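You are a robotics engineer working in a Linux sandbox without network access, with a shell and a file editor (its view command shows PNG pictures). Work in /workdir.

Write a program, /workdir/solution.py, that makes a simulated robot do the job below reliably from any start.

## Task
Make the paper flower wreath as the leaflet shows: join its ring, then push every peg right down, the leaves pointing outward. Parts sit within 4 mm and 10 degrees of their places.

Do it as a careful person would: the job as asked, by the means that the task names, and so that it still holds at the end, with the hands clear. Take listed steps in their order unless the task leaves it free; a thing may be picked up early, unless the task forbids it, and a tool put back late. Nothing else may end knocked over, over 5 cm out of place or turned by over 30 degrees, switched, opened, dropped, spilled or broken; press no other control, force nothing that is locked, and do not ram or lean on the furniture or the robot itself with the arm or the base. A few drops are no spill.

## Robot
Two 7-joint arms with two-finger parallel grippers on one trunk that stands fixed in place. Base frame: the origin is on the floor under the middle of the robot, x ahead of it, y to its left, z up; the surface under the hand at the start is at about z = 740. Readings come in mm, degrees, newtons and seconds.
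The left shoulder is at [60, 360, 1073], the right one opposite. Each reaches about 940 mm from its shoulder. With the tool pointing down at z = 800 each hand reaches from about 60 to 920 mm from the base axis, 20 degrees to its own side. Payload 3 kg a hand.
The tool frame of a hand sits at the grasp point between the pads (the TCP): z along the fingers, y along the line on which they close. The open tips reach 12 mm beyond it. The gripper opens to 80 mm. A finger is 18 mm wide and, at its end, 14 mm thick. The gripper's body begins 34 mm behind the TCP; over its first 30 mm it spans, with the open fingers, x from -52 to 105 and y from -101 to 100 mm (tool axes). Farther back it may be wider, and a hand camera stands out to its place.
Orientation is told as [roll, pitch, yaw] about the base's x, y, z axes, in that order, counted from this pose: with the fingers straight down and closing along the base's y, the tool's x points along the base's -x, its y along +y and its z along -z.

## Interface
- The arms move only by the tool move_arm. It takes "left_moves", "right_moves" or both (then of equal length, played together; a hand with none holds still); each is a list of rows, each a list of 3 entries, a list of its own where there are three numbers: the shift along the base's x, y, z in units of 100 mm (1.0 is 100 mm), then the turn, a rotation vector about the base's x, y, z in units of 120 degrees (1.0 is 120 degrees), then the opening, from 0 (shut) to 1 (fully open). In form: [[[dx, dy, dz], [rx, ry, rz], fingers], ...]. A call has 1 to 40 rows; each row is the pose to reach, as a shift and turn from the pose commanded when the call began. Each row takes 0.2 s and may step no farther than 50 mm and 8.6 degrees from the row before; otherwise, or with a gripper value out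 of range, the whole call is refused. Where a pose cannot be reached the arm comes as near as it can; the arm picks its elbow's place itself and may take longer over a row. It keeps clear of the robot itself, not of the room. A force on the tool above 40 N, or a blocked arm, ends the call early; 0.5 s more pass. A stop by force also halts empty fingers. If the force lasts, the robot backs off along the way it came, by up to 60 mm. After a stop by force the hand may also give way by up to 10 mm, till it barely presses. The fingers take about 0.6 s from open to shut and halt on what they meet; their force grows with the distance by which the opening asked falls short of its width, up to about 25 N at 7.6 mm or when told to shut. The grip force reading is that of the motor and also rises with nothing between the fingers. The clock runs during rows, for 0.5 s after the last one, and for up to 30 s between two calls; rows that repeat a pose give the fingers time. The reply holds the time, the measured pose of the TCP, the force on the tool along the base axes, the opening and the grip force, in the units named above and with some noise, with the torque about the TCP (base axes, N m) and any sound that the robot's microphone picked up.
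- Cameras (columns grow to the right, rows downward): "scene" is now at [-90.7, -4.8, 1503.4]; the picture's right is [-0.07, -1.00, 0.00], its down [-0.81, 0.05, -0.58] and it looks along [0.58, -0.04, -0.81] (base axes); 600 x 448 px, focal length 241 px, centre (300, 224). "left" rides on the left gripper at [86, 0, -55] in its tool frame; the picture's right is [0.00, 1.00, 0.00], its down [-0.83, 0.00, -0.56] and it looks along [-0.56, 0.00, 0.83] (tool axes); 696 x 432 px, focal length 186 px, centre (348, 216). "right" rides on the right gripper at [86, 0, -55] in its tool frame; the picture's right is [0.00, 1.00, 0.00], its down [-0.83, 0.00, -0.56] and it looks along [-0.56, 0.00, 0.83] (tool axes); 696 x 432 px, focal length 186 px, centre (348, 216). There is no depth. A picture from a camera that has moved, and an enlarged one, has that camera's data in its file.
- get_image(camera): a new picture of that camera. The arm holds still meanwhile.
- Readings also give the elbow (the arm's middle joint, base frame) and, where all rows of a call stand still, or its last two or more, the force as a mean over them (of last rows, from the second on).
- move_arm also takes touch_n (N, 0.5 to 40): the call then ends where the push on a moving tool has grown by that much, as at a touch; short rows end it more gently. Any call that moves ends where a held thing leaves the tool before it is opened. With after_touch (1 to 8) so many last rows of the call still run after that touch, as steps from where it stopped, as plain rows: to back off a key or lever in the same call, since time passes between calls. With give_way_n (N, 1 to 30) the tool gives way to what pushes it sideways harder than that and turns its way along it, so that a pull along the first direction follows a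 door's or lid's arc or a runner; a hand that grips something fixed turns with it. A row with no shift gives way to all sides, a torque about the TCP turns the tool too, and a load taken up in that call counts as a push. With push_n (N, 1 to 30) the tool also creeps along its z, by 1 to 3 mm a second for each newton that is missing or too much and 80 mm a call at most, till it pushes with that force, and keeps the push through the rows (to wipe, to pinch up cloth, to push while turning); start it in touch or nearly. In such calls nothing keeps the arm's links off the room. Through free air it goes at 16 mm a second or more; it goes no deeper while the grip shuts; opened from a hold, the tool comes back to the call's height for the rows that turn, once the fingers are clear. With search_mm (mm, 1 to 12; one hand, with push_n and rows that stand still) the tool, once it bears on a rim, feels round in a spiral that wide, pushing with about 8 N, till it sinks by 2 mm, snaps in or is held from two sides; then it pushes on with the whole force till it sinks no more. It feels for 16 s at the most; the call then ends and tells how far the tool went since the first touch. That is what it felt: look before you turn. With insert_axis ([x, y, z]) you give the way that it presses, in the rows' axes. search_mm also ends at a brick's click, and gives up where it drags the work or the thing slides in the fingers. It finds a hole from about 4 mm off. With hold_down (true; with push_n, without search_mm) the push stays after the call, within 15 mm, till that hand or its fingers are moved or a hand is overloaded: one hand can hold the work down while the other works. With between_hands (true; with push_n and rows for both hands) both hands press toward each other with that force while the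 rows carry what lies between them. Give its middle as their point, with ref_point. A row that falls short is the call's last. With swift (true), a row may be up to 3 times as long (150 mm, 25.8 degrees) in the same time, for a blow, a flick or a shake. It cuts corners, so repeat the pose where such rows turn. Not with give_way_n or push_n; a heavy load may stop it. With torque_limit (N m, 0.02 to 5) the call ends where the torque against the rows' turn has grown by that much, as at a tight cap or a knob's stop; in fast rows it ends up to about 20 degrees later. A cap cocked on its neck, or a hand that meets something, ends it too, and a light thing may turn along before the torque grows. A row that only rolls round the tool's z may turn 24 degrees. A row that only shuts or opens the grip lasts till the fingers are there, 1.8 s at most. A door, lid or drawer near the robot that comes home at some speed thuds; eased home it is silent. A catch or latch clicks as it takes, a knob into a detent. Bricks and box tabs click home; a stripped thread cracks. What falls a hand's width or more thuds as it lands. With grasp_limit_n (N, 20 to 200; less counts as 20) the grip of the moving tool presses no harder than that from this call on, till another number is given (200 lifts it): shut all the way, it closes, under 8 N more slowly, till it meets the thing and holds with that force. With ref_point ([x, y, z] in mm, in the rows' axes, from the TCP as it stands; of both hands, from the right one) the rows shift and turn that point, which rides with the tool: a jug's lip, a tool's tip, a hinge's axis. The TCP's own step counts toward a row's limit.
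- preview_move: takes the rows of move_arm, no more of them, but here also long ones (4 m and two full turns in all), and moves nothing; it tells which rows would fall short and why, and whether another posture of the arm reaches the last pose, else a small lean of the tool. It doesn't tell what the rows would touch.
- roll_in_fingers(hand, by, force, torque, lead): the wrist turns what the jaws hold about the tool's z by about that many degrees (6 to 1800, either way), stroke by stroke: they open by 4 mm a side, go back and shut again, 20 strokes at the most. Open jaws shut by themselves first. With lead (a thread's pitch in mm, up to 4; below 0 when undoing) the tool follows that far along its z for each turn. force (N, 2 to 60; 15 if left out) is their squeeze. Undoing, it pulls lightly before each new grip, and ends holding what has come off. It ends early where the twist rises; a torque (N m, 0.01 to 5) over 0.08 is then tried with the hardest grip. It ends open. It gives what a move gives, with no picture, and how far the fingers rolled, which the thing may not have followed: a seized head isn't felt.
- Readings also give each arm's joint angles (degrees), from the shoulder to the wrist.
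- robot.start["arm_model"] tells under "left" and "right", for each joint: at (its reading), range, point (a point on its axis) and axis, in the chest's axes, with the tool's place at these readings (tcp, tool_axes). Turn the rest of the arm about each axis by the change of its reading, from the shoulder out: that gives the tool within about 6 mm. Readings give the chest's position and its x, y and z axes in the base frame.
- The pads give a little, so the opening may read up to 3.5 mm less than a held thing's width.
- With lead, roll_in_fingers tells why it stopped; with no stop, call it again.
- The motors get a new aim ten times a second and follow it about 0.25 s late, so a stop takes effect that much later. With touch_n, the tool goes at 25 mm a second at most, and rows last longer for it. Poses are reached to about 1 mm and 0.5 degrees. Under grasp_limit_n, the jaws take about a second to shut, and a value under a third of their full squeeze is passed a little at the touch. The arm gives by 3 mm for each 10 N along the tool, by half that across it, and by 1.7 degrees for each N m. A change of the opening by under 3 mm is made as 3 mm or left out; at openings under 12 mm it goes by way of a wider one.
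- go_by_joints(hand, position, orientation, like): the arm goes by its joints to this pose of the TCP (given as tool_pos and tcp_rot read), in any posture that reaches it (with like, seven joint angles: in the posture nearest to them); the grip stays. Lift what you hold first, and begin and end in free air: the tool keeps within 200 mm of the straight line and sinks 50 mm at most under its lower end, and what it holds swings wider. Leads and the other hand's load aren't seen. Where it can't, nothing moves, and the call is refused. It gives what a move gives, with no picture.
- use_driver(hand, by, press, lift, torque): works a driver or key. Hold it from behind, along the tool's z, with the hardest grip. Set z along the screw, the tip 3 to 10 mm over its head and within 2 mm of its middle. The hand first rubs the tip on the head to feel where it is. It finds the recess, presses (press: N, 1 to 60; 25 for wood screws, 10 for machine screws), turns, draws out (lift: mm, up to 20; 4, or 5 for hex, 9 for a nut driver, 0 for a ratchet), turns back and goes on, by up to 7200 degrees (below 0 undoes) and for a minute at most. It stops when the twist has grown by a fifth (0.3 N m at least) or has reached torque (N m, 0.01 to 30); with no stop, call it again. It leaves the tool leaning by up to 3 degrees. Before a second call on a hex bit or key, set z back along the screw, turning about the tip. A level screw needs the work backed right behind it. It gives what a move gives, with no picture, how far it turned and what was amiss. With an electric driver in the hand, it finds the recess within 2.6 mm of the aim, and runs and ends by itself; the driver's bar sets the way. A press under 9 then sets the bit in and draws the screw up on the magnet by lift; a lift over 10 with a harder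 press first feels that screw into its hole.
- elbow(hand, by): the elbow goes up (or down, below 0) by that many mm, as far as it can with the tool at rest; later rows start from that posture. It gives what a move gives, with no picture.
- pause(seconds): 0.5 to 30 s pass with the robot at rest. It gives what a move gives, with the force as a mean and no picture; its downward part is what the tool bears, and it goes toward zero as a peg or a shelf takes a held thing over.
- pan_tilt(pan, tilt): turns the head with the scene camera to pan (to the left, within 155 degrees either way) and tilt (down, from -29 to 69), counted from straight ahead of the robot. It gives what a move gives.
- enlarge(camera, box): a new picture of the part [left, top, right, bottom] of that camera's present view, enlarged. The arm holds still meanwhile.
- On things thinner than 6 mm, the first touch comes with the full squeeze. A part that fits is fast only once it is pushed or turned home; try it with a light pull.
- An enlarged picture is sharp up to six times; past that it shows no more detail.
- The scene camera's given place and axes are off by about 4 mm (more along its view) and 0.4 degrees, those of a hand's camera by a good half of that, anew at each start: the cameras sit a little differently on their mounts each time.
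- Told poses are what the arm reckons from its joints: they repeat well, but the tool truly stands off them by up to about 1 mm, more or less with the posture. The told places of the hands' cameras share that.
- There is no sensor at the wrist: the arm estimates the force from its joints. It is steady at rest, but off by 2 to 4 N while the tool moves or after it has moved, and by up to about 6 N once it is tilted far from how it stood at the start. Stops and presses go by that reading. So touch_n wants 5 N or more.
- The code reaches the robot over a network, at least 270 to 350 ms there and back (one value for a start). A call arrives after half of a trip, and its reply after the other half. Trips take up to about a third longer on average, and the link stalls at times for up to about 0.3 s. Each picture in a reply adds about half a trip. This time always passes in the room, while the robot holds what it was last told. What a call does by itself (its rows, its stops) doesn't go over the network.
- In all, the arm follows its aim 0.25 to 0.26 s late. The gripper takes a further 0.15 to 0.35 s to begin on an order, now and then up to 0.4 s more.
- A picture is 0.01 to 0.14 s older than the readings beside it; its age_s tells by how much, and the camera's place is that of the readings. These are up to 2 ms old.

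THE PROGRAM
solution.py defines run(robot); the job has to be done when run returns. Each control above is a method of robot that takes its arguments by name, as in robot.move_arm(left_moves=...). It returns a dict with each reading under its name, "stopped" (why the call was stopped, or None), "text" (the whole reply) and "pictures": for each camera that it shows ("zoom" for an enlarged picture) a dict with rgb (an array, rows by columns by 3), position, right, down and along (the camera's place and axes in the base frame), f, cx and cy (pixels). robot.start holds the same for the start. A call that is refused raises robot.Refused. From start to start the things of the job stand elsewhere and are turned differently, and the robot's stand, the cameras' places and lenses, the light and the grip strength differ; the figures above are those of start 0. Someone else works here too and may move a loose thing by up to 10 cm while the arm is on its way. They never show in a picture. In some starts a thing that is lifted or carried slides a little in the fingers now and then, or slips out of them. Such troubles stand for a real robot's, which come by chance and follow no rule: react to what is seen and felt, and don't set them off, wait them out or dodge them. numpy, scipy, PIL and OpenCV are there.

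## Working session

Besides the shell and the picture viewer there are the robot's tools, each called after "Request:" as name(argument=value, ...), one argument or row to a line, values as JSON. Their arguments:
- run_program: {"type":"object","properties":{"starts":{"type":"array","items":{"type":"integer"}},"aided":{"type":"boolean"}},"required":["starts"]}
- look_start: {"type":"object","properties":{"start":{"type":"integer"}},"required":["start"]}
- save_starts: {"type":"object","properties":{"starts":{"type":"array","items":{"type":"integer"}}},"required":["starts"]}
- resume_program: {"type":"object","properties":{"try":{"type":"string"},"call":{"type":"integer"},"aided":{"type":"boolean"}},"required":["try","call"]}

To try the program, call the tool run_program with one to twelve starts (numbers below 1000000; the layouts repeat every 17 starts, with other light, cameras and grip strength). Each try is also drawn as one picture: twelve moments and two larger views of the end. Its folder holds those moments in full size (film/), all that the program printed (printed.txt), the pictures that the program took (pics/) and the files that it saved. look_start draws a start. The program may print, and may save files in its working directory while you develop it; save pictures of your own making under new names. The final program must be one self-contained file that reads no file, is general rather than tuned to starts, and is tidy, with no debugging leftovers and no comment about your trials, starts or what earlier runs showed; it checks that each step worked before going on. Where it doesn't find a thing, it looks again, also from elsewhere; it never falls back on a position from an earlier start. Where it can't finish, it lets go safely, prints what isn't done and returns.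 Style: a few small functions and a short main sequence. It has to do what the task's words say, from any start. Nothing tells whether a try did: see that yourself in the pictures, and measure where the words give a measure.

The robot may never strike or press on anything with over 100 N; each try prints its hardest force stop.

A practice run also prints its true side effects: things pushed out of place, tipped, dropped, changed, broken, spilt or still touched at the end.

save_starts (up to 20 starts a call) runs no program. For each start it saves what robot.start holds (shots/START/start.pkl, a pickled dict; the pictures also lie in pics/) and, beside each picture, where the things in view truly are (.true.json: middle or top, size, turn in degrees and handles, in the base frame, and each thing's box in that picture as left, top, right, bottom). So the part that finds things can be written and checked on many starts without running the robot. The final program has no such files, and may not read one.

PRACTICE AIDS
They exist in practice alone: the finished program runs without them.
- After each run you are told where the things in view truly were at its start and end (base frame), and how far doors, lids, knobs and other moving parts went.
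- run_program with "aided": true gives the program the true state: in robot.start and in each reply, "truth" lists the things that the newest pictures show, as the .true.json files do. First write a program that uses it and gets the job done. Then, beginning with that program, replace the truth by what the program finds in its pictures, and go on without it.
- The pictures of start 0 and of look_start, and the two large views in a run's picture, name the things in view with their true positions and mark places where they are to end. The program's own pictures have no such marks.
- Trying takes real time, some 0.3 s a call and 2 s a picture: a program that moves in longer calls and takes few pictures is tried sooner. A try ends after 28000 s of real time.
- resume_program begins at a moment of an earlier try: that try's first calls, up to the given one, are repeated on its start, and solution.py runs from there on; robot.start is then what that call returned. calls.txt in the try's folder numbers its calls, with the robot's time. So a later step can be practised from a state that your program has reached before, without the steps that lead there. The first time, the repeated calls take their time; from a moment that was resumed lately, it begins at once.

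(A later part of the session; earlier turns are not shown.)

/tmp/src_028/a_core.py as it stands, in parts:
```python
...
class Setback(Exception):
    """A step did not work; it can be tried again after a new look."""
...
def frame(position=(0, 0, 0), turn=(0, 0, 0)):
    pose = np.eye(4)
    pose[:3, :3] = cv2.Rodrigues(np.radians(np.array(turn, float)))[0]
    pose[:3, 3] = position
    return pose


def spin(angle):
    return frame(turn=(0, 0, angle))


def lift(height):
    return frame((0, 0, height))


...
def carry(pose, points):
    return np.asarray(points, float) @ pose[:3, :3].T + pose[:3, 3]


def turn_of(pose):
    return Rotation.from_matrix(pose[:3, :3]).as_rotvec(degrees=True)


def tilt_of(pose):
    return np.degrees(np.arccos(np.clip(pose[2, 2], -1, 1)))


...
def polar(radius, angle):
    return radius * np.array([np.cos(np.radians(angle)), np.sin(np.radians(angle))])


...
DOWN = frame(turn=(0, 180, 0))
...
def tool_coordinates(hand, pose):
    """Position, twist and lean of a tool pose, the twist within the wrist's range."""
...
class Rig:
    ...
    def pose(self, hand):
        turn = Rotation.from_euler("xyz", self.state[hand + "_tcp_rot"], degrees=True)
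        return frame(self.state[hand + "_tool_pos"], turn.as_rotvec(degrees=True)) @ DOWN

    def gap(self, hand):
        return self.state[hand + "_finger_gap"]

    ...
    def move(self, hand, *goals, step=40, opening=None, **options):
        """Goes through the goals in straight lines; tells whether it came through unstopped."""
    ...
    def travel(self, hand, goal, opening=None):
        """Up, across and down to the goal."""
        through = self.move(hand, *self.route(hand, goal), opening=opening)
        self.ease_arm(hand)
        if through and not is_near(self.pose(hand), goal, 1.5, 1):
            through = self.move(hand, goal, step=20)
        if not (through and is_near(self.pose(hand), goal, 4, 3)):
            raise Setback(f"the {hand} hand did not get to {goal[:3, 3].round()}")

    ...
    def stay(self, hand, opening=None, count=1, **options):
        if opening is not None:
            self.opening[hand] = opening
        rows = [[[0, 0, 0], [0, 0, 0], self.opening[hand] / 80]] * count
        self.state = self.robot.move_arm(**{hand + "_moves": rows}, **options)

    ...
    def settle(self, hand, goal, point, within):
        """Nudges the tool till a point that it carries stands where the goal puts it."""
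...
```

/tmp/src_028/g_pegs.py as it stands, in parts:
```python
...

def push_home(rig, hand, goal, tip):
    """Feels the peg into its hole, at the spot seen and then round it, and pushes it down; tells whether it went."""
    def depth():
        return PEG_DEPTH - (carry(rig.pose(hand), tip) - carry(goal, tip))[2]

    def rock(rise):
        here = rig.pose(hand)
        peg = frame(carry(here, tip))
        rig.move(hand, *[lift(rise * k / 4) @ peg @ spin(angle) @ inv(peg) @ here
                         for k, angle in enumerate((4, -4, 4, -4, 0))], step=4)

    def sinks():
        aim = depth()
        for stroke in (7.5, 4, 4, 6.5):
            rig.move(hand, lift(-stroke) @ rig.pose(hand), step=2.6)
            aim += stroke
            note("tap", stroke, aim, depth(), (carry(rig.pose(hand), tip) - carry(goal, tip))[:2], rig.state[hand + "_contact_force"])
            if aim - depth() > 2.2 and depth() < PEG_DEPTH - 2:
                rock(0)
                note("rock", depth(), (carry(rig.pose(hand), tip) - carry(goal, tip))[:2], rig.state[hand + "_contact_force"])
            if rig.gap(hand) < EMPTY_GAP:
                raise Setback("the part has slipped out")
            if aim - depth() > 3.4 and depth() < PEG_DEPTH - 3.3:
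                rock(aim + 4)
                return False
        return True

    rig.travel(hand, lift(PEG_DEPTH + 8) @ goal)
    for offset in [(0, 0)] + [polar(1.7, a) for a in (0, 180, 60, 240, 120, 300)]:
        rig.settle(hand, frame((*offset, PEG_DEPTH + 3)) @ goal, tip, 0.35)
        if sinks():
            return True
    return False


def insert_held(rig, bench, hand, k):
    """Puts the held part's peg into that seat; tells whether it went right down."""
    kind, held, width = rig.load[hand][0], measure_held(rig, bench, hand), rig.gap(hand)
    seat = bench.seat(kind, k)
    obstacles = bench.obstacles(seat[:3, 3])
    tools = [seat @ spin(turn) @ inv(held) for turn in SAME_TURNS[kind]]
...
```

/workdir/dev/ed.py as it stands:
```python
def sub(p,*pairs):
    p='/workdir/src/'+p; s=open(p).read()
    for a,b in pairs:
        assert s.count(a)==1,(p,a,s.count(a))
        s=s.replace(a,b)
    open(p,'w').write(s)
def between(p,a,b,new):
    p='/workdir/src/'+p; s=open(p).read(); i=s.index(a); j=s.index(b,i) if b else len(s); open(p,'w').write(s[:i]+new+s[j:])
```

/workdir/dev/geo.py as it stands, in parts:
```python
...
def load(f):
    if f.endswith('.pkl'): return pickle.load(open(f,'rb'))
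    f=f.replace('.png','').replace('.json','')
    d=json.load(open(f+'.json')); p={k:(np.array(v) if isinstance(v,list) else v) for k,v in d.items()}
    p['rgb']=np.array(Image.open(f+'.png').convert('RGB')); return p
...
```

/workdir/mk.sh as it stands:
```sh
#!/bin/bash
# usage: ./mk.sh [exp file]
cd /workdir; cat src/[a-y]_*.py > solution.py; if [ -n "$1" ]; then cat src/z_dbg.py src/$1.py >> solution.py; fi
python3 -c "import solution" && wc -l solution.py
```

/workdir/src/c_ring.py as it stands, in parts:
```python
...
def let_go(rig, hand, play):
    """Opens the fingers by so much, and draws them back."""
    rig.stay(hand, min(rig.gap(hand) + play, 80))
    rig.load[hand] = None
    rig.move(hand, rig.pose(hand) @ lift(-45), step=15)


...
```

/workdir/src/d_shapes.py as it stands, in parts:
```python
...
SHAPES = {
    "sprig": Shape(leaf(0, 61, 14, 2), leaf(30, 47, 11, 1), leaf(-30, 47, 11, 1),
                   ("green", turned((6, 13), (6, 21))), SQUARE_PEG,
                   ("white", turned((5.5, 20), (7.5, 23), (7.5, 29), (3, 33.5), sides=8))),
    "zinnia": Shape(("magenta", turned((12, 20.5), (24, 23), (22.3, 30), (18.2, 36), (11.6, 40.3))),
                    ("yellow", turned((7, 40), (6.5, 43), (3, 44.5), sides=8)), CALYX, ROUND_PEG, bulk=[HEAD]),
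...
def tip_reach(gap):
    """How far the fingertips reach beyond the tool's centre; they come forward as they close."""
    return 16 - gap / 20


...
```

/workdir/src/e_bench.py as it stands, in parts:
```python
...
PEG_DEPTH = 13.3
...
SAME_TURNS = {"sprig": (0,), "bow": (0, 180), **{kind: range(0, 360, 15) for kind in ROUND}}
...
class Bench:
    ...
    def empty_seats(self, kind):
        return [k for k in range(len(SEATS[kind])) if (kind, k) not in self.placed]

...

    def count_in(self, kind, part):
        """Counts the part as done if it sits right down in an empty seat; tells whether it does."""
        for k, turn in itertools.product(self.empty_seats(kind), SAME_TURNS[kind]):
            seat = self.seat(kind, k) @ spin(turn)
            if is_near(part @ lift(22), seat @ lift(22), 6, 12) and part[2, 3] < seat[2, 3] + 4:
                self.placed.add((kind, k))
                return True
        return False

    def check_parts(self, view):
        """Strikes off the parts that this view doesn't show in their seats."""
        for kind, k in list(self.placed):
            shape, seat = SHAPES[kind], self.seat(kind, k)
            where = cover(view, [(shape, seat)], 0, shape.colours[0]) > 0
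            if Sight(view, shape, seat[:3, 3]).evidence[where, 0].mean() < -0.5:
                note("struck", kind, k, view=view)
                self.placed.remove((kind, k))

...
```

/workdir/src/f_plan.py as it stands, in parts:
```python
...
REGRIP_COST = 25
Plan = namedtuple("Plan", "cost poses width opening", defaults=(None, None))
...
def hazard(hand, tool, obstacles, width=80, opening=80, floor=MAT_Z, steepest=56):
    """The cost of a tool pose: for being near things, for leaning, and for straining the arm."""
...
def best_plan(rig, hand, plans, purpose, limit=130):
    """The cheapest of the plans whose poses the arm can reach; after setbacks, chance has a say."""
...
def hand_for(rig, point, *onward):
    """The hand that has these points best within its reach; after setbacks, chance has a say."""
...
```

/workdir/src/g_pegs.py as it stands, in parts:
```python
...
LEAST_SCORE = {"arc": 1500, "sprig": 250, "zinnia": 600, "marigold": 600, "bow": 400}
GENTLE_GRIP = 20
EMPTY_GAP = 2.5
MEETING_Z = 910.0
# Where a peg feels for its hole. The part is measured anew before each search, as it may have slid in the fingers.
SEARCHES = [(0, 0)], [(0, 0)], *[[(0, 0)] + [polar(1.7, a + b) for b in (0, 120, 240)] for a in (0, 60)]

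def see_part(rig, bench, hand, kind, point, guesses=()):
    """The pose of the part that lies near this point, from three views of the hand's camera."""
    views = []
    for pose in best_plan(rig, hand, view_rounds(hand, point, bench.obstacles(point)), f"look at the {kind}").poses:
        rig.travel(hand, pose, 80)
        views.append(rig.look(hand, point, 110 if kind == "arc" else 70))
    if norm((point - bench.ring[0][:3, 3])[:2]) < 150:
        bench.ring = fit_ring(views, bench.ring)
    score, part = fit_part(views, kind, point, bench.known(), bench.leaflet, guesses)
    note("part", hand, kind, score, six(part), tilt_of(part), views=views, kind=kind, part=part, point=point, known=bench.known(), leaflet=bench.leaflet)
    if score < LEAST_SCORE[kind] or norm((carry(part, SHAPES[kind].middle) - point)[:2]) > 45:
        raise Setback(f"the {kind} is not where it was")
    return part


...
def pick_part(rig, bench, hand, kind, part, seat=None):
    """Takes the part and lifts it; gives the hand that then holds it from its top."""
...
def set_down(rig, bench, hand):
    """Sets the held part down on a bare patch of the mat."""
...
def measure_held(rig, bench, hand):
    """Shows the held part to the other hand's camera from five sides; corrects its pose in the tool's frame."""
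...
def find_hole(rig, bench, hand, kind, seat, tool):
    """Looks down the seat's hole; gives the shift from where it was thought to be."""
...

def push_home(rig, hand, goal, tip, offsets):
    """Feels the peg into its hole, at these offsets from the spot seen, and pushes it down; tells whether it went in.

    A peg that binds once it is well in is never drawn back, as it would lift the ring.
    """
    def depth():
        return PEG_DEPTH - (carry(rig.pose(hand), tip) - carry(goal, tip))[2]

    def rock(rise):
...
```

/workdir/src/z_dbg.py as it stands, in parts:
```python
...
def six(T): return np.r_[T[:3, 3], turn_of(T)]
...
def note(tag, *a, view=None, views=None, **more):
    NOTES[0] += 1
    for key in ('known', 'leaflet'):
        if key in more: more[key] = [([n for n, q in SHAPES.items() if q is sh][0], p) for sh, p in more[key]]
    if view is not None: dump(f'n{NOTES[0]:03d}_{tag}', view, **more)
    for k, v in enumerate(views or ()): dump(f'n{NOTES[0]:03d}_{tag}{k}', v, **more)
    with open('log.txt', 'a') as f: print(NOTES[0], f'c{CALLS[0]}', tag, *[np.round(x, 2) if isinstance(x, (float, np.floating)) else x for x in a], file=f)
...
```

```bash
cd /workdir && python3 - <<'E'
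exec(open('dev/ed.py').read())
between('g_pegs.py','# Where a peg feels','\n\n\ndef see_part','''# Where a peg feels for its hole, from the spot seen.
SEARCH = [(0, 0), (0, 0), *[polar(1.7, angle) for angle in (0, 120, 240)]]
# How far a part may seem off its seat, sideways, upward and in degrees.
IN_THE_HOLE, GOOD_ENOUGH, RIGHT_DOWN = (8, PEG_DEPTH, 25), (6, 5.5, 12), (6, 3, 9)''')
between('g_pegs.py','def push_home',None,'''def push_home(rig, hand, goal, tip):
    """Pushes the held peg down to its goal, rocking it where it binds; tells whether it went in.

    Only a peg that stands on the rim is drawn back: one that binds in the hole would lift the ring.
    """
    def depth():
        return PEG_DEPTH - (carry(rig.pose(hand), tip) - carry(goal, tip))[2]

    def rock(rise):
        here = rig.pose(hand)
        peg = frame(carry(here, tip))
        rig.move(hand, *[lift(rise * k / 4) @ peg @ spin(angle) @ inv(peg) @ here
                         for k, angle in enumerate((4, -4, 4, -4, 0))], step=4)

    rig.travel(hand, lift(PEG_DEPTH + 8) @ goal)
    rig.settle(hand, lift(PEG_DEPTH + 3) @ goal, tip, 0.35)
    aim = depth()
    for stroke in (7.5, 4, 4, 6.5, 3, 3, 3):
        stroke = min(stroke, depth() + 8 - aim)
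        rig.move(hand, lift(-stroke) @ rig.pose(hand), step=2.6)
        aim += stroke
        note("tap", stroke, aim, depth(), (carry(rig.pose(hand), tip) - carry(goal, tip))[:2], rig.state[hand + "_contact_force"])
        if aim - depth() > 2.2 and depth() < PEG_DEPTH - 2:
            rock(0)
            note("rock", depth(), (carry(rig.pose(hand), tip) - carry(goal, tip))[:2], rig.state[hand + "_contact_force"])
        if rig.gap(hand) < EMPTY_GAP:
            raise Setback("the part has slipped out")
        if aim - depth() > 3.4 and depth() < 2:
            rock(aim + 4)
            return False
        if aim > PEG_DEPTH + 3 and depth() > PEG_DEPTH - 2:
            break
    return True


def insert_held(rig, bench, hand, k, offset):
    """Measures the held part, as it may have slid, and puts its peg into that seat; tells whether it went in."""
    kind, held, width = rig.load[hand][0], measure_held(rig, bench, hand), rig.gap(hand)
    seat = bench.seat(kind, k)
    obstacles, askew = bench.obstacles(seat[:3, 3]), (tilt_of(DOWN @ held) / 18) ** 2
    tools = [seat @ spin(turn) @ inv(held) for turn in SAME_TURNS[kind]]
    plans = [Plan(hazard(hand, tool, obstacles, width, width + 8) + askew, [tool]) for tool in tools]
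    plan = best_plan(rig, hand, plans, f"put the {kind} in as it is held", REGRIP_COST + 5 + 5 * rig.setbacks)
    note("seat", k, plan.cost, tool_coordinates(hand, plan.poses[0]))
    shift = frame(find_hole(rig, bench, hand, kind, seat, *plan.poses))
    bench.ring = [shift @ arc for arc in bench.ring]
    return push_home(rig, hand, frame((*offset, 0)) @ shift @ plan.poses[0], held[:3, 3])


def press_down(rig, bench, hand, kind, seat):
    """Presses with shut fingers on the top of a part that stands proud of its seat."""
    top = seat @ lift(TOPS[kind] + tip_reach(0) - 2)
    obstacles = bench.obstacles(seat[:3, 3])
    plans = [Plan(hazard(hand, tool, obstacles, 0, 0), [lift(PEG_DEPTH + 8) @ tool, tool])
             for tool in (top @ spin(turn) @ DOWN for turn in range(0, 360, 30))]
    above, tool = best_plan(rig, hand, plans, f"press on the {kind}").poses
    rig.travel(hand, above, 0)
    rig.move(hand, tool, step=1.5, touch_n=9)
    note("press", (rig.pose(hand) - tool)[:3, 3], rig.state[hand + "_contact_force"])
    rig.move(hand, above, step=10)


def set_part(rig, bench, kind, point):
    """Brings the part near this point to the nearest empty seat of its kind, or else into a handier pose."""
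    def sits(limits):
        off = inv(bench.seat(kind, k) @ lift(10)) @ part @ lift(10)
        angle = min(norm(turn_of(spin(-turn) @ off)) for turn in SAME_TURNS[kind])
        return np.less((norm(off[:2, 3]), off[2, 3], angle), limits).all()

    def see_seat():
        seat = bench.seat(kind, k)
        return see_part(rig, bench, hand, kind, carry(seat, SHAPES[kind].middle), [seat])

    k = min(bench.empty_seats(kind), key=lambda k: norm(bench.seat(kind, k)[:3, 3] - point))
    hand = hand_for(rig, point, bench.seat(kind, k)[:3, 3])
    part = see_part(rig, bench, hand, kind, point)
    if not sits(IN_THE_HOLE):
        hand = pick_part(rig, bench, hand, kind, part, bench.seat(kind, k))
        if tilt_of(DOWN @ rig.load[hand][1]) > 35:
            return set_down(rig, bench, hand)
        if not any(insert_held(rig, bench, hand, k, offset) for offset in SEARCH):
            raise Setback(f"the {kind}'s peg did not find its hole")
        let_go(rig, hand, 8)
        part = see_seat()
        note("check", six(inv(bench.seat(kind, k)) @ part))
    if sits(IN_THE_HOLE) and not sits(RIGHT_DOWN):
        press_down(rig, bench, hand, kind, bench.seat(kind, k))
        part = see_seat()
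        note("check", six(inv(bench.seat(kind, k)) @ part))
    if not sits(GOOD_ENOUGH):
        raise Setback(f"the {kind} does not sit right")
    bench.placed.add((kind, k))
''')
sub('g_pegs.py',('GENTLE_GRIP = 20','TOPS = {"sprig": 33.5, "zinnia": 44.5, "marigold": 43, "bow": 31}\nGENTLE_GRIP = 20'))
between('e_bench.py','    def count_in','    def check_parts','')
E
grep -h -B3 "did not get to" runs/033_start{304,307,309,311}/log.txt runs/034_start310/log.txt | cut -c1-170 | head -24
```

```text
7 c41 still 1258.25 [-0.02  0.08]
8 c43 gap 45.2 19.9 [0.7, 1.2, 1.3]
9 c45 set_down [613.79 245.95 767.  ] [614.31 246.52 782.2   60.     0.    -0.  ] 0.14
10 c47 SETBACK the left hand did not get to [614. 247. 797.] stopped in row 11 (left hand): the held thing left the tool; the commanded pose is now the measured one
--
12 c66 see_arc 155 [456.01 -23.53 766.35   0.63  -0.33  89.84]
13 c69 see_arc 174 [ 323.53 -314.98  766.22    0.16   -0.52    0.1 ]
14 c69 ends [-323.42  267.      3.8 ]
15 c73 SETBACK the right hand did not get to [373.  -3. 792.] stopped in row 6 (right hand): the held thing left the tool; the commanded pose is now the measured one
--
26 c123 see_arc 147 [505.39  26.67 765.64   0.41  -0.77  89.39]
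27 c126 see_arc 145 [ 374.   -264.75  766.58   -0.17   -0.65    0.05]
28 c126 ends [-326.26  264.52    6.77]
29 c130 SETBACK the right hand did not get to [422.  47. 791.] stopped in row 6 (right hand): the held thing left the tool; the commanded pose is now the measured one
--
149 c590 grasp 2.35 [403.11 390.43 782.07  60.     0.    -0.  ] [ 0.  0. 33.  0. -0. 60.] 46
150 c593 still 1312.87 [-0.29 -0.57]
151 c595 gap 45.8 20.6 [-0.3, 1.1, -0.3]
152 c598 SETBACK the left hand did not get to [456.  24. 855.] stopped in row 4 (left hand): the held thing left the tool; the commanded pose is now the measured one
--
4 c30 see_arc 207 [555.11  25.5  766.77   0.1   -0.05  -0.28]
5 c33 see_arc 178 [ 498.13 -264.32  766.52    0.02   -0.42   -0.22]
6 c33 ends [-306.26 -289.65    0.77]
7 c37 SETBACK the right hand did not get to [575. 108. 791.] stopped in row 4 (right hand): the held thing left the tool; the commanded pose is now the measured one
```

```bash
cd /workdir && python3 - <<'E'
exec(open('dev/ed.py').read())
sub('a_core.py',('''            raise Setback(f"the {hand} hand did not get to {goal[:3, 3].round()}")''',
'''            raise Setback(self.state["stopped"] or f"the {hand} hand did not get to {goal[:3, 3].round()}")'''))
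E
cat > src/exp9.py <<'E'
# fault injection: first try of each part gets a tilt error, a sideways error, or is dropped over the wreath
import os
_rng = np.random.default_rng(int(abs(hash(os.getcwd())) % 100000))
_measure, _count, _push, _drop = measure_held, set(), push_home, [False]
def _open(rig, hand):
    rig.stay(hand, min(80, rig.gap(hand) + 25)); note("DROP", rig.pose(hand)[:3, 3])
    raise Setback("dropped on purpose")
def measure_held(rig, bench, hand):
    held = _measure(rig, bench, hand)
    key = len(bench.placed)
    if key in _count: return held
    _count.add(key)
    u = _rng.uniform()
    if u < 0.35:
        turn = polar(_rng.uniform(8, 16), _rng.uniform(0, 360)); note("TILT", turn)
        return held @ frame(turn=(*turn, 0))
    if u < 0.65:
        turn = polar(_rng.uniform(1.5, 4), _rng.uniform(0, 360)); note("TILT", turn)
        return held @ frame((*turn, 0), (*polar(_rng.uniform(0, 8), _rng.uniform(0, 360)), 0))
    if u < 0.71: _open(rig, hand)
    if u < 0.77: _drop[0] = True
    return held
def push_home(rig, hand, goal, tip):
    if _drop[0]:
        _drop[0] = False
        rig.travel(hand, frame((*_rng.normal(0, 10, 2), _rng.uniform(25, 60))) @ goal); _open(rig, hand)
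    return _push(rig, hand, goal, tip)
E
./mk.sh exp9
```

```text
1478 solution.py
```

Request:
run_program(
  starts=[312,313,314,315,316,317,318,319,320,321],
)

```text
start 312: the program ran to its end; ended at 1821 s after 1137 calls; force stops 0; side effects: none; picture: runs/035_start312/film.png
truly, at the start (base frame, mm): wreath arc middle [525.0, -319.0, 758.0], turned -90.0 degrees; wreath arc middle [600.0, -320.0, 758.0], turned -90.0 degrees; wreath arc middle [675.0, -320.0, 758.0], turned -90.0 degrees; leaf sprig middle [772.0, 317.0, 765.0], turned -90.0 degrees; leaf sprig middle [764.0, 129.0, 758.0], turned -19.0 degrees; leaf sprig middle [790.0, -191.0, 758.0], turned 38.0 degrees; leaf sprig middle [806.0, -355.0, 758.0], turned 65.0 degrees; paper zinnia middle [494.0, 335.0, 771.0], turned 149.0 degrees; paper marigold middle [525.0, 262.0, 772.0], turned -90.0 degrees; paper zinnia middle [603.0, 340.0, 772.0], turned -90.0 degrees; paper marigold middle [622.0, -112.0, 771.0], turned 72.0 degrees; paper zinnia middle [511.0, -61.0, 771.0], turned -101.0 degrees; paper marigold middle [603.0, 262.0, 772.0], turned -90.0 degrees; paper zinnia middle [681.0, 262.0, 772.0], turned -90.0 degrees; paper marigold middle [534.0, 75.0, 771.0], turned -123.0 degrees; ribbon bow middle [726.0, 365.0, 760.0], turned 92.0 degrees
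truly, at the end (base frame, mm): wreath arc middle [648.0, -103.0, 758.0], turned 179.0 degrees; wreath arc middle [576.0, -20.0, 758.0], turned 89.0 degrees; wreath arc middle [660.0, 51.0, 758.0], turned -1.0 degrees; leaf sprig middle [571.0, 60.0, 770.0], turned 134.0 degrees; leaf sprig middle [740.0, 57.0, 769.0], turned 44.0 degrees; leaf sprig middle [737.0, -112.0, 769.0], turned -46.0 degrees; leaf sprig middle [568.0, -109.0, 769.0], turned -136.0 degrees; paper zinnia middle [738.0, -58.0, 776.0], turned -157.0 degrees; paper marigold middle [569.0, -55.0, 776.0], turned -176.0 degrees; paper zinnia middle [570.0, 7.0, 776.0], turned 154.0 degrees; paper marigold middle [683.0, -110.0, 776.0], turned -135.0 degrees; paper zinnia middle [621.0, -109.0, 776.0], turned -78.0 degrees; paper marigold middle [739.0, 3.0, 776.0], turned -178.0 degrees; paper zinnia middle [686.0, 58.0, 776.0], turned -96.0 degrees; paper marigold middle [624.0, 59.0, 776.0], turned 105.0 degrees; ribbon bow middle [789.0, -28.0, 771.0], turned -91.0 degrees
Trying again: dropped on purpose.
Trying again: no way to put the bow in as it is held.
The wreath is done.

start 313: the program ran to its end; ended at 1912 s after 1132 calls; force stops 0; side effects: none; picture: runs/035_start313/film.png
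truly, at the start (base frame, mm): wreath arc middle [375.0, -320.0, 758.0], turned -90.0 degrees; wreath arc middle [450.0, -320.0, 758.0], turned -90.0 degrees; wreath arc middle [525.0, -320.0, 758.0], turned -90.0 degrees; leaf sprig middle [695.0, 347.0, 753.0], turned 51.0 degrees; leaf sprig middle [570.0, 124.0, 758.0], turned 64.0 degrees; leaf sprig middle [838.0, -308.0, 749.0], turned 5.0 degrees; leaf sprig middle [607.0, -385.0, 758.0], turned -47.0 degrees; paper zinnia middle [375.0, 340.0, 772.0], turned -90.0 degrees; paper marigold middle [375.0, 262.0, 772.0], turned -90.0 degrees; paper zinnia middle [453.0, 340.0, 772.0], turned -90.0 degrees; paper marigold middle [369.0, -51.0, 771.0], turned 89.0 degrees; paper zinnia middle [453.0, 184.0, 772.0], turned -90.0 degrees; paper marigold middle [453.0, 262.0, 772.0], turned -90.0 degrees; paper zinnia middle [531.0, 262.0, 772.0], turned -90.0 degrees; paper marigold middle [387.0, 101.0, 771.0], turned -125.0 degrees; ribbon bow middle [531.0, 340.0, 767.0], turned -90.0 degrees
truly, at the end (base frame, mm): wreath arc middle [499.0, -100.0, 758.0], turned 179.0 degrees; wreath arc middle [427.0, -18.0, 758.0], turned 89.0 degrees; wreath arc middle [510.0, 54.0, 758.0], turned -1.0 degrees; leaf sprig middle [421.0, 62.0, 769.0], turned 134.0 degrees; leaf sprig middle [591.0, 60.0, 769.0], turned 44.0 degrees; leaf sprig middle [418.0, -107.0, 769.0], turned -136.0 degrees; leaf sprig middle [588.0, -109.0, 769.0], turned -46.0 degrees; paper zinnia middle [473.0, -107.0, 776.0], turned 39.0 degrees; paper marigold middle [534.0, -108.0, 776.0], turned 144.0 degrees; paper zinnia middle [588.0, -55.0, 776.0], turned 128.0 degrees; paper marigold middle [419.0, -53.0, 776.0], turned 94.0 degrees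; paper zinnia middle [537.0, 60.0, 776.0], turned 38.0 degrees; paper marigold middle [590.0, 6.0, 776.0], turned -145.0 degrees; paper zinnia middle [421.0, 8.0, 776.0], turned 128.0 degrees; paper marigold middle [475.0, 61.0, 776.0], turned -46.0 degrees; ribbon bow middle [640.0, -26.0, 771.0], turned 90.0 degrees
Trying again: the sprig does not sit right.
Trying again: dropped on purpose.
The wreath is done.

start 314: the program ran to its end; ended at 2060 s after 1221 calls; force stops 0; side effects: none; picture: runs/035_start314/film.png
truly, at the start (base frame, mm): wreath arc middle [325.0, -170.0, 758.0], turned -90.0 degrees; wreath arc middle [400.0, -170.0, 758.0], turned -90.0 degrees; wreath arc middle [490.0, -201.0, 758.0], turned -91.0 degrees; leaf sprig middle [550.0, 513.0, 760.0], turned 55.0 degrees; leaf sprig middle [593.0, 312.0, 758.0], turned 39.0 degrees; leaf sprig middle [504.0, -17.0, 758.0], turned -154.0 degrees; leaf sprig middle [572.0, -230.0, 765.0], turned -90.0 degrees; paper zinnia middle [325.0, 490.0, 772.0], turned -90.0 degrees; paper marigold middle [325.0, 412.0, 772.0], turned -90.0 degrees; paper zinnia middle [403.0, 490.0, 772.0], turned -90.0 degrees; paper marigold middle [369.0, 46.0, 771.0], turned -50.0 degrees; paper zinnia middle [363.0, 328.0, 771.0], turned 10.0 degrees; paper marigold middle [403.0, 412.0, 772.0], turned -90.0 degrees; paper zinnia middle [481.0, 412.0, 772.0], turned -90.0 degrees; paper marigold middle [481.0, 334.0, 772.0], turned -90.0 degrees; ribbon bow middle [334.0, 236.0, 766.0], turned 134.0 degrees
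truly, at the end (base frame, mm): wreath arc middle [381.0, 130.0, 758.0], turned 89.0 degrees; wreath arc middle [464.0, 203.0, 758.0], turned 0.0 degrees; wreath arc middle [453.0, 48.0, 758.0], turned 180.0 degrees; leaf sprig middle [374.0, 210.0, 769.0], turned 135.0 degrees; leaf sprig middle [544.0, 209.0, 769.0], turned 43.0 degrees; leaf sprig middle [372.0, 41.0, 769.0], turned -136.0 degrees; leaf sprig middle [541.0, 40.0, 770.0], turned -45.0 degrees; paper zinnia middle [427.0, 41.0, 776.0], turned 174.0 degrees; paper marigold middle [374.0, 95.0, 776.0], turned 140.0 degrees; paper zinnia middle [542.0, 94.0, 776.0], turned 128.0 degrees; paper marigold middle [488.0, 41.0, 776.0], turned 128.0 degrees; paper zinnia middle [374.0, 156.0, 776.0], turned 66.0 degrees; paper marigold middle [543.0, 155.0, 776.0], turned 126.0 degrees; paper zinnia middle [490.0, 210.0, 776.0], turned -142.0 degrees; paper marigold middle [429.0, 210.0, 776.0], turned -22.0 degrees; ribbon bow middle [592.0, 124.0, 771.0], turned -91.0 degrees
Trying again: the fingers missed the sprig.
Trying again: dropped on purpose.
Trying again: dropped on purpose.
Trying again: the fingers met something beside the marigold.
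Trying again: the fingers met something beside the marigold.
Trying again: the fingers met something beside the marigold.
Trying again: the fingers met something beside the marigold.
Trying again: the fingers met something beside the marigold.
Trying again: the fingers met something beside the marigold.
The wreath is done.

start 315: the program ran to its end; ended at 1863 s after 1167 calls; force stops 0; side effects: none; picture: runs/035_start315/film.png
truly, at the start (base frame, mm): wreath arc middle [475.0, -269.0, 758.0], turned -90.0 degrees; wreath arc middle [550.0, -270.0, 758.0], turned -90.0 degrees; wreath arc middle [625.0, -270.0, 758.0], turned -90.0 degrees; leaf sprig middle [722.0, 367.0, 765.0], turned -90.0 degrees; leaf sprig middle [889.0, 322.0, 749.0], turned -166.0 degrees; leaf sprig middle [754.0, -123.0, 758.0], turned 103.0 degrees; leaf sprig middle [756.0, -314.0, 759.0], turned 17.0 degrees; paper zinnia middle [475.0, 390.0, 772.0], turned -90.0 degrees; paper marigold middle [475.0, 312.0, 772.0], turned -90.0 degrees; paper zinnia middle [553.0, 390.0, 772.0], turned -90.0 degrees; paper marigold middle [453.0, 153.0, 771.0], turned -98.0 degrees; paper zinnia middle [513.0, -55.0, 771.0], turned 123.0 degrees; paper marigold middle [553.0, 312.0, 772.0], turned -90.0 degrees; paper zinnia middle [631.0, 312.0, 772.0], turned -90.0 degrees; paper marigold middle [647.0, 159.0, 771.0], turned -69.0 degrees; ribbon bow middle [631.0, 390.0, 767.0], turned -90.0 degrees
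truly, at the end (base frame, mm): wreath arc middle [602.0, -54.0, 758.0], turned 179.0 degrees; wreath arc middle [531.0, 29.0, 758.0], turned 89.0 degrees; wreath arc middle [614.0, 101.0, 758.0], turned 0.0 degrees; leaf sprig middle [694.0, 109.0, 769.0], turned 44.0 degrees; leaf sprig middle [525.0, 109.0, 770.0], turned 135.0 degrees; leaf sprig middle [691.0, -61.0, 770.0], turned -46.0 degrees; leaf sprig middle [522.0, -60.0, 769.0], turned -136.0 degrees; paper zinnia middle [693.0, -7.0, 776.0], turned 128.0 degrees; paper marigold middle [638.0, -61.0, 776.0], turned -55.0 degrees; paper zinnia middle [524.0, 55.0, 776.0], turned 142.0 degrees; paper marigold middle [579.0, 108.0, 776.0], turned -93.0 degrees; paper zinnia middle [576.0, -61.0, 776.0], turned -179.0 degrees; paper marigold middle [523.0, -6.0, 776.0], turned 169.0 degrees; paper zinnia middle [640.0, 108.0, 776.0], turned -156.0 degrees; paper marigold middle [694.0, 54.0, 776.0], turned -20.0 degrees; ribbon bow middle [744.0, 23.0, 771.0], turned -91.0 degrees
Trying again: no way to put the bow in as it is held.
Trying again: stopped in row 10 (left hand): the held thing left the tool; the commanded pose is now the measured one.
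Trying again: the fingers met something beside the bow.
Trying again: the fingers met something beside the bow.
The wreath is done.

start 316: the program ran to its end; ended at 2222 s after 1335 calls; force stops 0; side effects: none; picture: runs/035_start316/film.png
truly, at the start (base frame, mm): wreath arc middle [426.0, -269.0, 758.0], turned -90.0 degrees; wreath arc middle [501.0, -269.0, 758.0], turned -90.0 degrees; wreath arc middle [576.0, -269.0, 758.0], turned -90.0 degrees; leaf sprig middle [719.0, 389.0, 753.0], turned 146.0 degrees; leaf sprig middle [704.0, 193.0, 758.0], turned 87.0 degrees; leaf sprig middle [854.0, -337.0, 749.0], turned 43.0 degrees; leaf sprig middle [686.0, -372.0, 753.0], turned 66.0 degrees; paper zinnia middle [395.0, 412.0, 771.0], turned 155.0 degrees; paper marigold middle [425.0, 312.0, 772.0], turned -90.0 degrees; paper zinnia middle [503.0, 390.0, 772.0], turned -90.0 degrees; paper marigold middle [411.0, -51.0, 771.0], turned 157.0 degrees; paper zinnia middle [473.0, 75.0, 771.0], turned 125.0 degrees; paper marigold middle [503.0, 312.0, 772.0], turned -90.0 degrees; paper zinnia middle [581.0, 312.0, 772.0], turned -90.0 degrees; paper marigold middle [386.0, 47.0, 771.0], turned 139.0 degrees; ribbon bow middle [581.0, 390.0, 767.0], turned -90.0 degrees
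truly, at the end (base frame, mm): wreath arc middle [553.0, -52.0, 758.0], turned 180.0 degrees; wreath arc middle [480.0, 30.0, 758.0], turned 90.0 degrees; wreath arc middle [562.0, 103.0, 758.0], turned 0.0 degrees; leaf sprig middle [642.0, 109.0, 770.0], turned 45.0 degrees; leaf sprig middle [473.0, -59.0, 769.0], turned -135.0 degrees; leaf sprig middle [472.0, 110.0, 769.0], turned 135.0 degrees; leaf sprig middle [642.0, -59.0, 770.0], turned -45.0 degrees; paper zinnia middle [642.0, -5.0, 776.0], turned -125.0 degrees; paper marigold middle [588.0, -59.0, 776.0], turned 108.0 degrees; paper zinnia middle [527.0, -58.0, 776.0], turned 82.0 degrees; paper marigold middle [473.0, -5.0, 776.0], turned -92.0 degrees; paper zinnia middle [588.0, 110.0, 776.0], turned -140.0 degrees; paper marigold middle [642.0, 55.0, 776.0], turned -144.0 degrees; paper zinnia middle [473.0, 56.0, 776.0], turned -44.0 degrees; paper marigold middle [526.0, 110.0, 776.0], turned 156.0 degrees; ribbon bow middle [693.0, 25.0, 771.0], turned 90.0 degrees
Trying again: dropped on purpose.
Trying again: the fingers met something beside the sprig.
Trying again: the sprig does not sit right.
Trying again: dropped on purpose.
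Trying again: the fingers met something beside the zinnia.
Trying again: dropped on purpose.
Trying again: the hole for the zinnia is not in sight.
Trying again: dropped on purpose.
The wreath is done.

start 317: the program ran to its end; ended at 1687 s after 1027 calls; force stops 0; side effects: none; picture: runs/035_start317/film.png
truly, at the start (base frame, mm): wreath arc middle [376.0, -319.0, 758.0], turned -90.0 degrees; wreath arc middle [451.0, -319.0, 758.0], turned -90.0 degrees; wreath arc middle [526.0, -319.0, 758.0], turned -90.0 degrees; leaf sprig middle [706.0, 311.0, 749.0], turned 47.0 degrees; leaf sprig middle [653.0, 172.0, 758.0], turned 90.0 degrees; leaf sprig middle [636.0, -176.0, 758.0], turned 134.0 degrees; leaf sprig middle [622.0, -380.0, 765.0], turned -90.0 degrees; paper zinnia middle [347.0, 333.0, 771.0], turned -150.0 degrees; paper marigold middle [345.0, 254.0, 771.0], turned -121.0 degrees; paper zinnia middle [453.0, 340.0, 772.0], turned -90.0 degrees; paper marigold middle [338.0, 54.0, 771.0], turned 13.0 degrees; paper zinnia middle [347.0, -38.0, 771.0], turned 56.0 degrees; paper marigold middle [453.0, 262.0, 772.0], turned -90.0 degrees; paper zinnia middle [531.0, 262.0, 772.0], turned -90.0 degrees; paper marigold middle [425.0, 80.0, 771.0], turned 99.0 degrees; ribbon bow middle [531.0, 340.0, 767.0], turned -90.0 degrees
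truly, at the end (base frame, mm): wreath arc middle [502.0, -102.0, 758.0], turned -179.0 degrees; wreath arc middle [428.0, -21.0, 758.0], turned 91.0 degrees; wreath arc middle [509.0, 53.0, 758.0], turned 1.0 degrees; leaf sprig middle [420.0, 59.0, 771.0], turned 135.0 degrees; leaf sprig middle [589.0, 61.0, 769.0], turned 46.0 degrees; leaf sprig middle [591.0, -108.0, 770.0], turned -44.0 degrees; leaf sprig middle [422.0, -109.0, 770.0], turned -134.0 degrees; paper zinnia middle [476.0, -109.0, 776.0], turned 70.0 degrees; paper marigold middle [537.0, -108.0, 776.0], turned 79.0 degrees; paper zinnia middle [590.0, -54.0, 776.0], turned 100.0 degrees; paper marigold middle [422.0, -56.0, 776.0], turned -70.0 degrees; paper zinnia middle [421.0, 5.0, 776.0], turned 124.0 degrees; paper marigold middle [474.0, 59.0, 776.0], turned -84.0 degrees; paper zinnia middle [535.0, 60.0, 776.0], turned 38.0 degrees; paper marigold middle [589.0, 7.0, 776.0], turned 34.0 degrees; ribbon bow middle [640.0, -23.0, 771.0], turned 91.0 degrees
The wreath is done.

start 318: the program ran to its end; ended at 1887 s after 1102 calls; force stops 0; side effects: none; picture: runs/035_start318/film.png
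truly, at the start (base frame, mm): wreath arc middle [376.0, -319.0, 758.0], turned -90.0 degrees; wreath arc middle [451.0, -319.0, 758.0], turned -90.0 degrees; wreath arc middle [526.0, -319.0, 758.0], turned -90.0 degrees; leaf sprig middle [659.0, 325.0, 755.0], turned 36.0 degrees; leaf sprig middle [688.0, 235.0, 754.0], turned 0.0 degrees; leaf sprig middle [624.0, -183.0, 758.0], turned -5.0 degrees; leaf sprig middle [623.0, -407.0, 758.0], turned -114.0 degrees; paper zinnia middle [375.0, 340.0, 772.0], turned -90.0 degrees; paper marigold middle [375.0, 262.0, 772.0], turned -90.0 degrees; paper zinnia middle [453.0, 340.0, 772.0], turned -90.0 degrees; paper marigold middle [400.0, 97.0, 771.0], turned 38.0 degrees; paper zinnia middle [453.0, 184.0, 772.0], turned -90.0 degrees; paper marigold middle [453.0, 262.0, 772.0], turned -91.0 degrees; paper zinnia middle [498.0, 242.0, 766.0], turned -11.0 degrees; paper marigold middle [556.0, 146.0, 766.0], turned -73.0 degrees; ribbon bow middle [531.0, 340.0, 767.0], turned -90.0 degrees
truly, at the end (base frame, mm): wreath arc middle [503.0, -101.0, 758.0], turned 180.0 degrees; wreath arc middle [430.0, -19.0, 758.0], turned 89.0 degrees; wreath arc middle [513.0, 54.0, 758.0], turned 0.0 degrees; leaf sprig middle [423.0, 62.0, 769.0], turned 135.0 degrees; leaf sprig middle [593.0, 61.0, 769.0], turned 45.0 degrees; leaf sprig middle [592.0, -108.0, 769.0], turned -45.0 degrees; leaf sprig middle [422.0, -108.0, 770.0], turned -136.0 degrees; paper zinnia middle [476.0, -108.0, 776.0], turned 25.0 degrees; paper marigold middle [538.0, -109.0, 776.0], turned 95.0 degrees; paper zinnia middle [592.0, -55.0, 776.0], turned -80.0 degrees; paper marigold middle [423.0, -54.0, 776.0], turned 148.0 degrees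; paper zinnia middle [539.0, 60.0, 776.0], turned -125.0 degrees; paper marigold middle [592.0, 7.0, 776.0], turned -176.0 degrees; paper zinnia middle [424.0, 7.0, 776.0], turned -96.0 degrees; paper marigold middle [477.0, 61.0, 776.0], turned -14.0 degrees; ribbon bow middle [643.0, -24.0, 771.0], turned 90.0 degrees
Trying again: the sprig does not sit right.
Trying again: the sprig does not sit right.
Trying again: dropped on purpose.
The wreath is done.

start 319: the program ran to its end; ended at 1858 s after 1122 calls; force stops 0; side effects: none; picture: runs/035_start319/film.png
truly, at the start (base frame, mm): wreath arc middle [326.0, -319.0, 758.0], turned -90.0 degrees; wreath arc middle [401.0, -319.0, 758.0], turned -90.0 degrees; wreath arc middle [476.0, -319.0, 758.0], turned -90.0 degrees; leaf sprig middle [611.0, 287.0, 758.0], turned -74.0 degrees; leaf sprig middle [607.0, 185.0, 758.0], turned 111.0 degrees; leaf sprig middle [624.0, -239.0, 753.0], turned 176.0 degrees; leaf sprig middle [603.0, -390.0, 753.0], turned -145.0 degrees; paper zinnia middle [302.0, 354.0, 771.0], turned -33.0 degrees; paper marigold middle [325.0, 262.0, 772.0], turned -90.0 degrees; paper zinnia middle [403.0, 340.0, 772.0], turned -90.0 degrees; paper marigold middle [342.0, 127.0, 771.0], turned 1.0 degrees; paper zinnia middle [321.0, 50.0, 771.0], turned -12.0 degrees; paper marigold middle [403.0, 262.0, 772.0], turned -90.0 degrees; paper zinnia middle [481.0, 262.0, 772.0], turned -90.0 degrees; paper marigold middle [490.0, 99.0, 771.0], turned 100.0 degrees; ribbon bow middle [494.0, 415.0, 750.0], turned -170.0 degrees
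truly, at the end (base frame, mm): wreath arc middle [453.0, -100.0, 758.0], turned -179.0 degrees; wreath arc middle [379.0, -19.0, 758.0], turned 91.0 degrees; wreath arc middle [460.0, 55.0, 758.0], turned 1.0 degrees; leaf sprig middle [371.0, 60.0, 771.0], turned 136.0 degrees; leaf sprig middle [540.0, 64.0, 770.0], turned 46.0 degrees; leaf sprig middle [543.0, -106.0, 769.0], turned -44.0 degrees; leaf sprig middle [373.0, -108.0, 769.0], turned -134.0 degrees; paper zinnia middle [542.0, -51.0, 776.0], turned 61.0 degrees; paper marigold middle [489.0, -106.0, 776.0], turned 98.0 degrees; paper zinnia middle [427.0, -107.0, 776.0], turned -80.0 degrees; paper marigold middle [425.0, 61.0, 776.0], turned 113.0 degrees; paper zinnia middle [486.0, 62.0, 776.0], turned 48.0 degrees; paper marigold middle [541.0, 10.0, 776.0], turned -160.0 degrees; paper zinnia middle [372.0, 7.0, 776.0], turned -173.0 degrees; paper marigold middle [373.0, -54.0, 776.0], turned -35.0 degrees; ribbon bow middle [592.0, -20.0, 771.0], turned 91.0 degrees
Trying again: stopped in row 5 (right hand): the held thing left the tool; the commanded pose is now the measured one.
Trying again: stopped in row 14 (right hand): the held thing left the tool; the commanded pose is now the measured one.
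Trying again: stopped in row 7 (left hand): the held thing left the tool; the commanded pose is now the measured one.
Trying again: no way to put the bow in as it is held.
The wreath is done.

start 320: the program ran to its end; ended at 1922 s after 1149 calls; force stops 0; side effects: none; picture: runs/035_start320/film.png
truly, at the start (base frame, mm): wreath arc middle [425.0, -169.0, 758.0], turned -90.0 degrees; wreath arc middle [500.0, -169.0, 758.0], turned -90.0 degrees; wreath arc middle [575.0, -169.0, 758.0], turned -90.0 degrees; leaf sprig middle [644.0, 503.0, 760.0], turned 62.0 degrees; leaf sprig middle [758.0, 380.0, 749.0], turned -2.0 degrees; leaf sprig middle [712.0, -61.0, 753.0], turned 125.0 degrees; leaf sprig middle [697.0, -245.0, 758.0], turned 85.0 degrees; paper zinnia middle [425.0, 490.0, 772.0], turned -90.0 degrees; paper marigold middle [425.0, 412.0, 772.0], turned -90.0 degrees; paper zinnia middle [503.0, 490.0, 772.0], turned -90.0 degrees; paper marigold middle [460.0, 275.0, 771.0], turned -38.0 degrees; paper zinnia middle [506.0, 45.0, 771.0], turned 146.0 degrees; paper marigold middle [503.0, 412.0, 772.0], turned -90.0 degrees; paper zinnia middle [581.0, 412.0, 772.0], turned -90.0 degrees; paper marigold middle [612.0, 345.0, 766.0], turned -29.0 degrees; ribbon bow middle [581.0, 490.0, 767.0], turned -90.0 degrees
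truly, at the end (base frame, mm): wreath arc middle [551.0, 49.0, 758.0], turned -179.0 degrees; wreath arc middle [477.0, 129.0, 758.0], turned 91.0 degrees; wreath arc middle [558.0, 204.0, 758.0], turned 1.0 degrees; leaf sprig middle [468.0, 209.0, 769.0], turned 136.0 degrees; leaf sprig middle [638.0, 214.0, 769.0], turned 46.0 degrees; leaf sprig middle [641.0, 44.0, 769.0], turned -44.0 degrees; leaf sprig middle [472.0, 41.0, 771.0], turned -134.0 degrees; paper zinnia middle [525.0, 42.0, 776.0], turned 44.0 degrees; paper marigold middle [587.0, 43.0, 776.0], turned 110.0 degrees; paper zinnia middle [640.0, 99.0, 776.0], turned 113.0 degrees; paper marigold middle [522.0, 210.0, 776.0], turned 66.0 degrees; paper zinnia middle [470.0, 155.0, 776.0], turned -50.0 degrees; paper marigold middle [471.0, 94.0, 776.0], turned 6.0 degrees; paper zinnia middle [584.0, 212.0, 776.0], turned 10.0 degrees; paper marigold middle [639.0, 160.0, 776.0], turned -100.0 degrees; ribbon bow middle [690.0, 130.0, 771.0], turned 91.0 degrees
Trying again: stopped in row 20 (right hand): the held thing left the tool; the commanded pose is now the measured one.
Trying again: dropped on purpose.
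Trying again: the fingers met something beside the marigold.
Trying again: the fingers met something beside the marigold.
Trying again: stopped in row 14 (left hand): the held thing left the tool; the commanded pose is now the measured one.
The wreath is done.

start 321: the program ran to its end; ended at 1713 s after 1059 calls; force stops 0; side effects: none; picture: runs/035_start321/film.png
truly, at the start (base frame, mm): wreath arc middle [376.0, -219.0, 758.0], turned -90.0 degrees; wreath arc middle [451.0, -219.0, 758.0], turned -90.0 degrees; wreath arc middle [525.0, -219.0, 758.0], turned -90.0 degrees; leaf sprig middle [667.0, 423.0, 758.0], turned -86.0 degrees; leaf sprig middle [617.0, 324.0, 764.0], turned 3.0 degrees; leaf sprig middle [662.0, -173.0, 754.0], turned 43.0 degrees; leaf sprig middle [622.0, -280.0, 765.0], turned -90.0 degrees; paper zinnia middle [375.0, 440.0, 772.0], turned -90.0 degrees; paper marigold middle [375.0, 362.0, 772.0], turned -90.0 degrees; paper zinnia middle [453.0, 440.0, 772.0], turned -90.0 degrees; paper marigold middle [373.0, 150.0, 771.0], turned 169.0 degrees; paper zinnia middle [397.0, 67.0, 771.0], turned 155.0 degrees; paper marigold middle [453.0, 362.0, 772.0], turned -90.0 degrees; paper zinnia middle [531.0, 362.0, 772.0], turned -90.0 degrees; paper marigold middle [416.0, 250.0, 771.0], turned -24.0 degrees; ribbon bow middle [561.0, 437.0, 759.0], turned -86.0 degrees
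truly, at the end (base frame, mm): wreath arc middle [500.0, 0.0, 758.0], turned -180.0 degrees; wreath arc middle [427.0, 82.0, 758.0], turned 90.0 degrees; wreath arc middle [508.0, 155.0, 758.0], turned 0.0 degrees; leaf sprig middle [418.0, 161.0, 769.0], turned 137.0 degrees; leaf sprig middle [588.0, 163.0, 769.0], turned 45.0 degrees; leaf sprig middle [589.0, -6.0, 770.0], turned -45.0 degrees; leaf sprig middle [419.0, -7.0, 769.0], turned -136.0 degrees; paper zinnia middle [474.0, -7.0, 776.0], turned -6.0 degrees; paper marigold middle [535.0, -6.0, 776.0], turned 110.0 degrees; paper zinnia middle [588.0, 48.0, 776.0], turned 131.0 degrees; paper marigold middle [473.0, 163.0, 776.0], turned 102.0 degrees; paper zinnia middle [534.0, 162.0, 776.0], turned -121.0 degrees; paper marigold middle [588.0, 109.0, 776.0], turned -144.0 degrees; paper zinnia middle [420.0, 108.0, 776.0], turned 174.0 degrees; paper marigold middle [421.0, 46.0, 776.0], turned -74.0 degrees; ribbon bow middle [639.0, 79.0, 771.0], turned -90.0 degrees
Trying again: dropped on purpose.
Trying again: no way to put the bow in as it is held.
The wreath is done.
```

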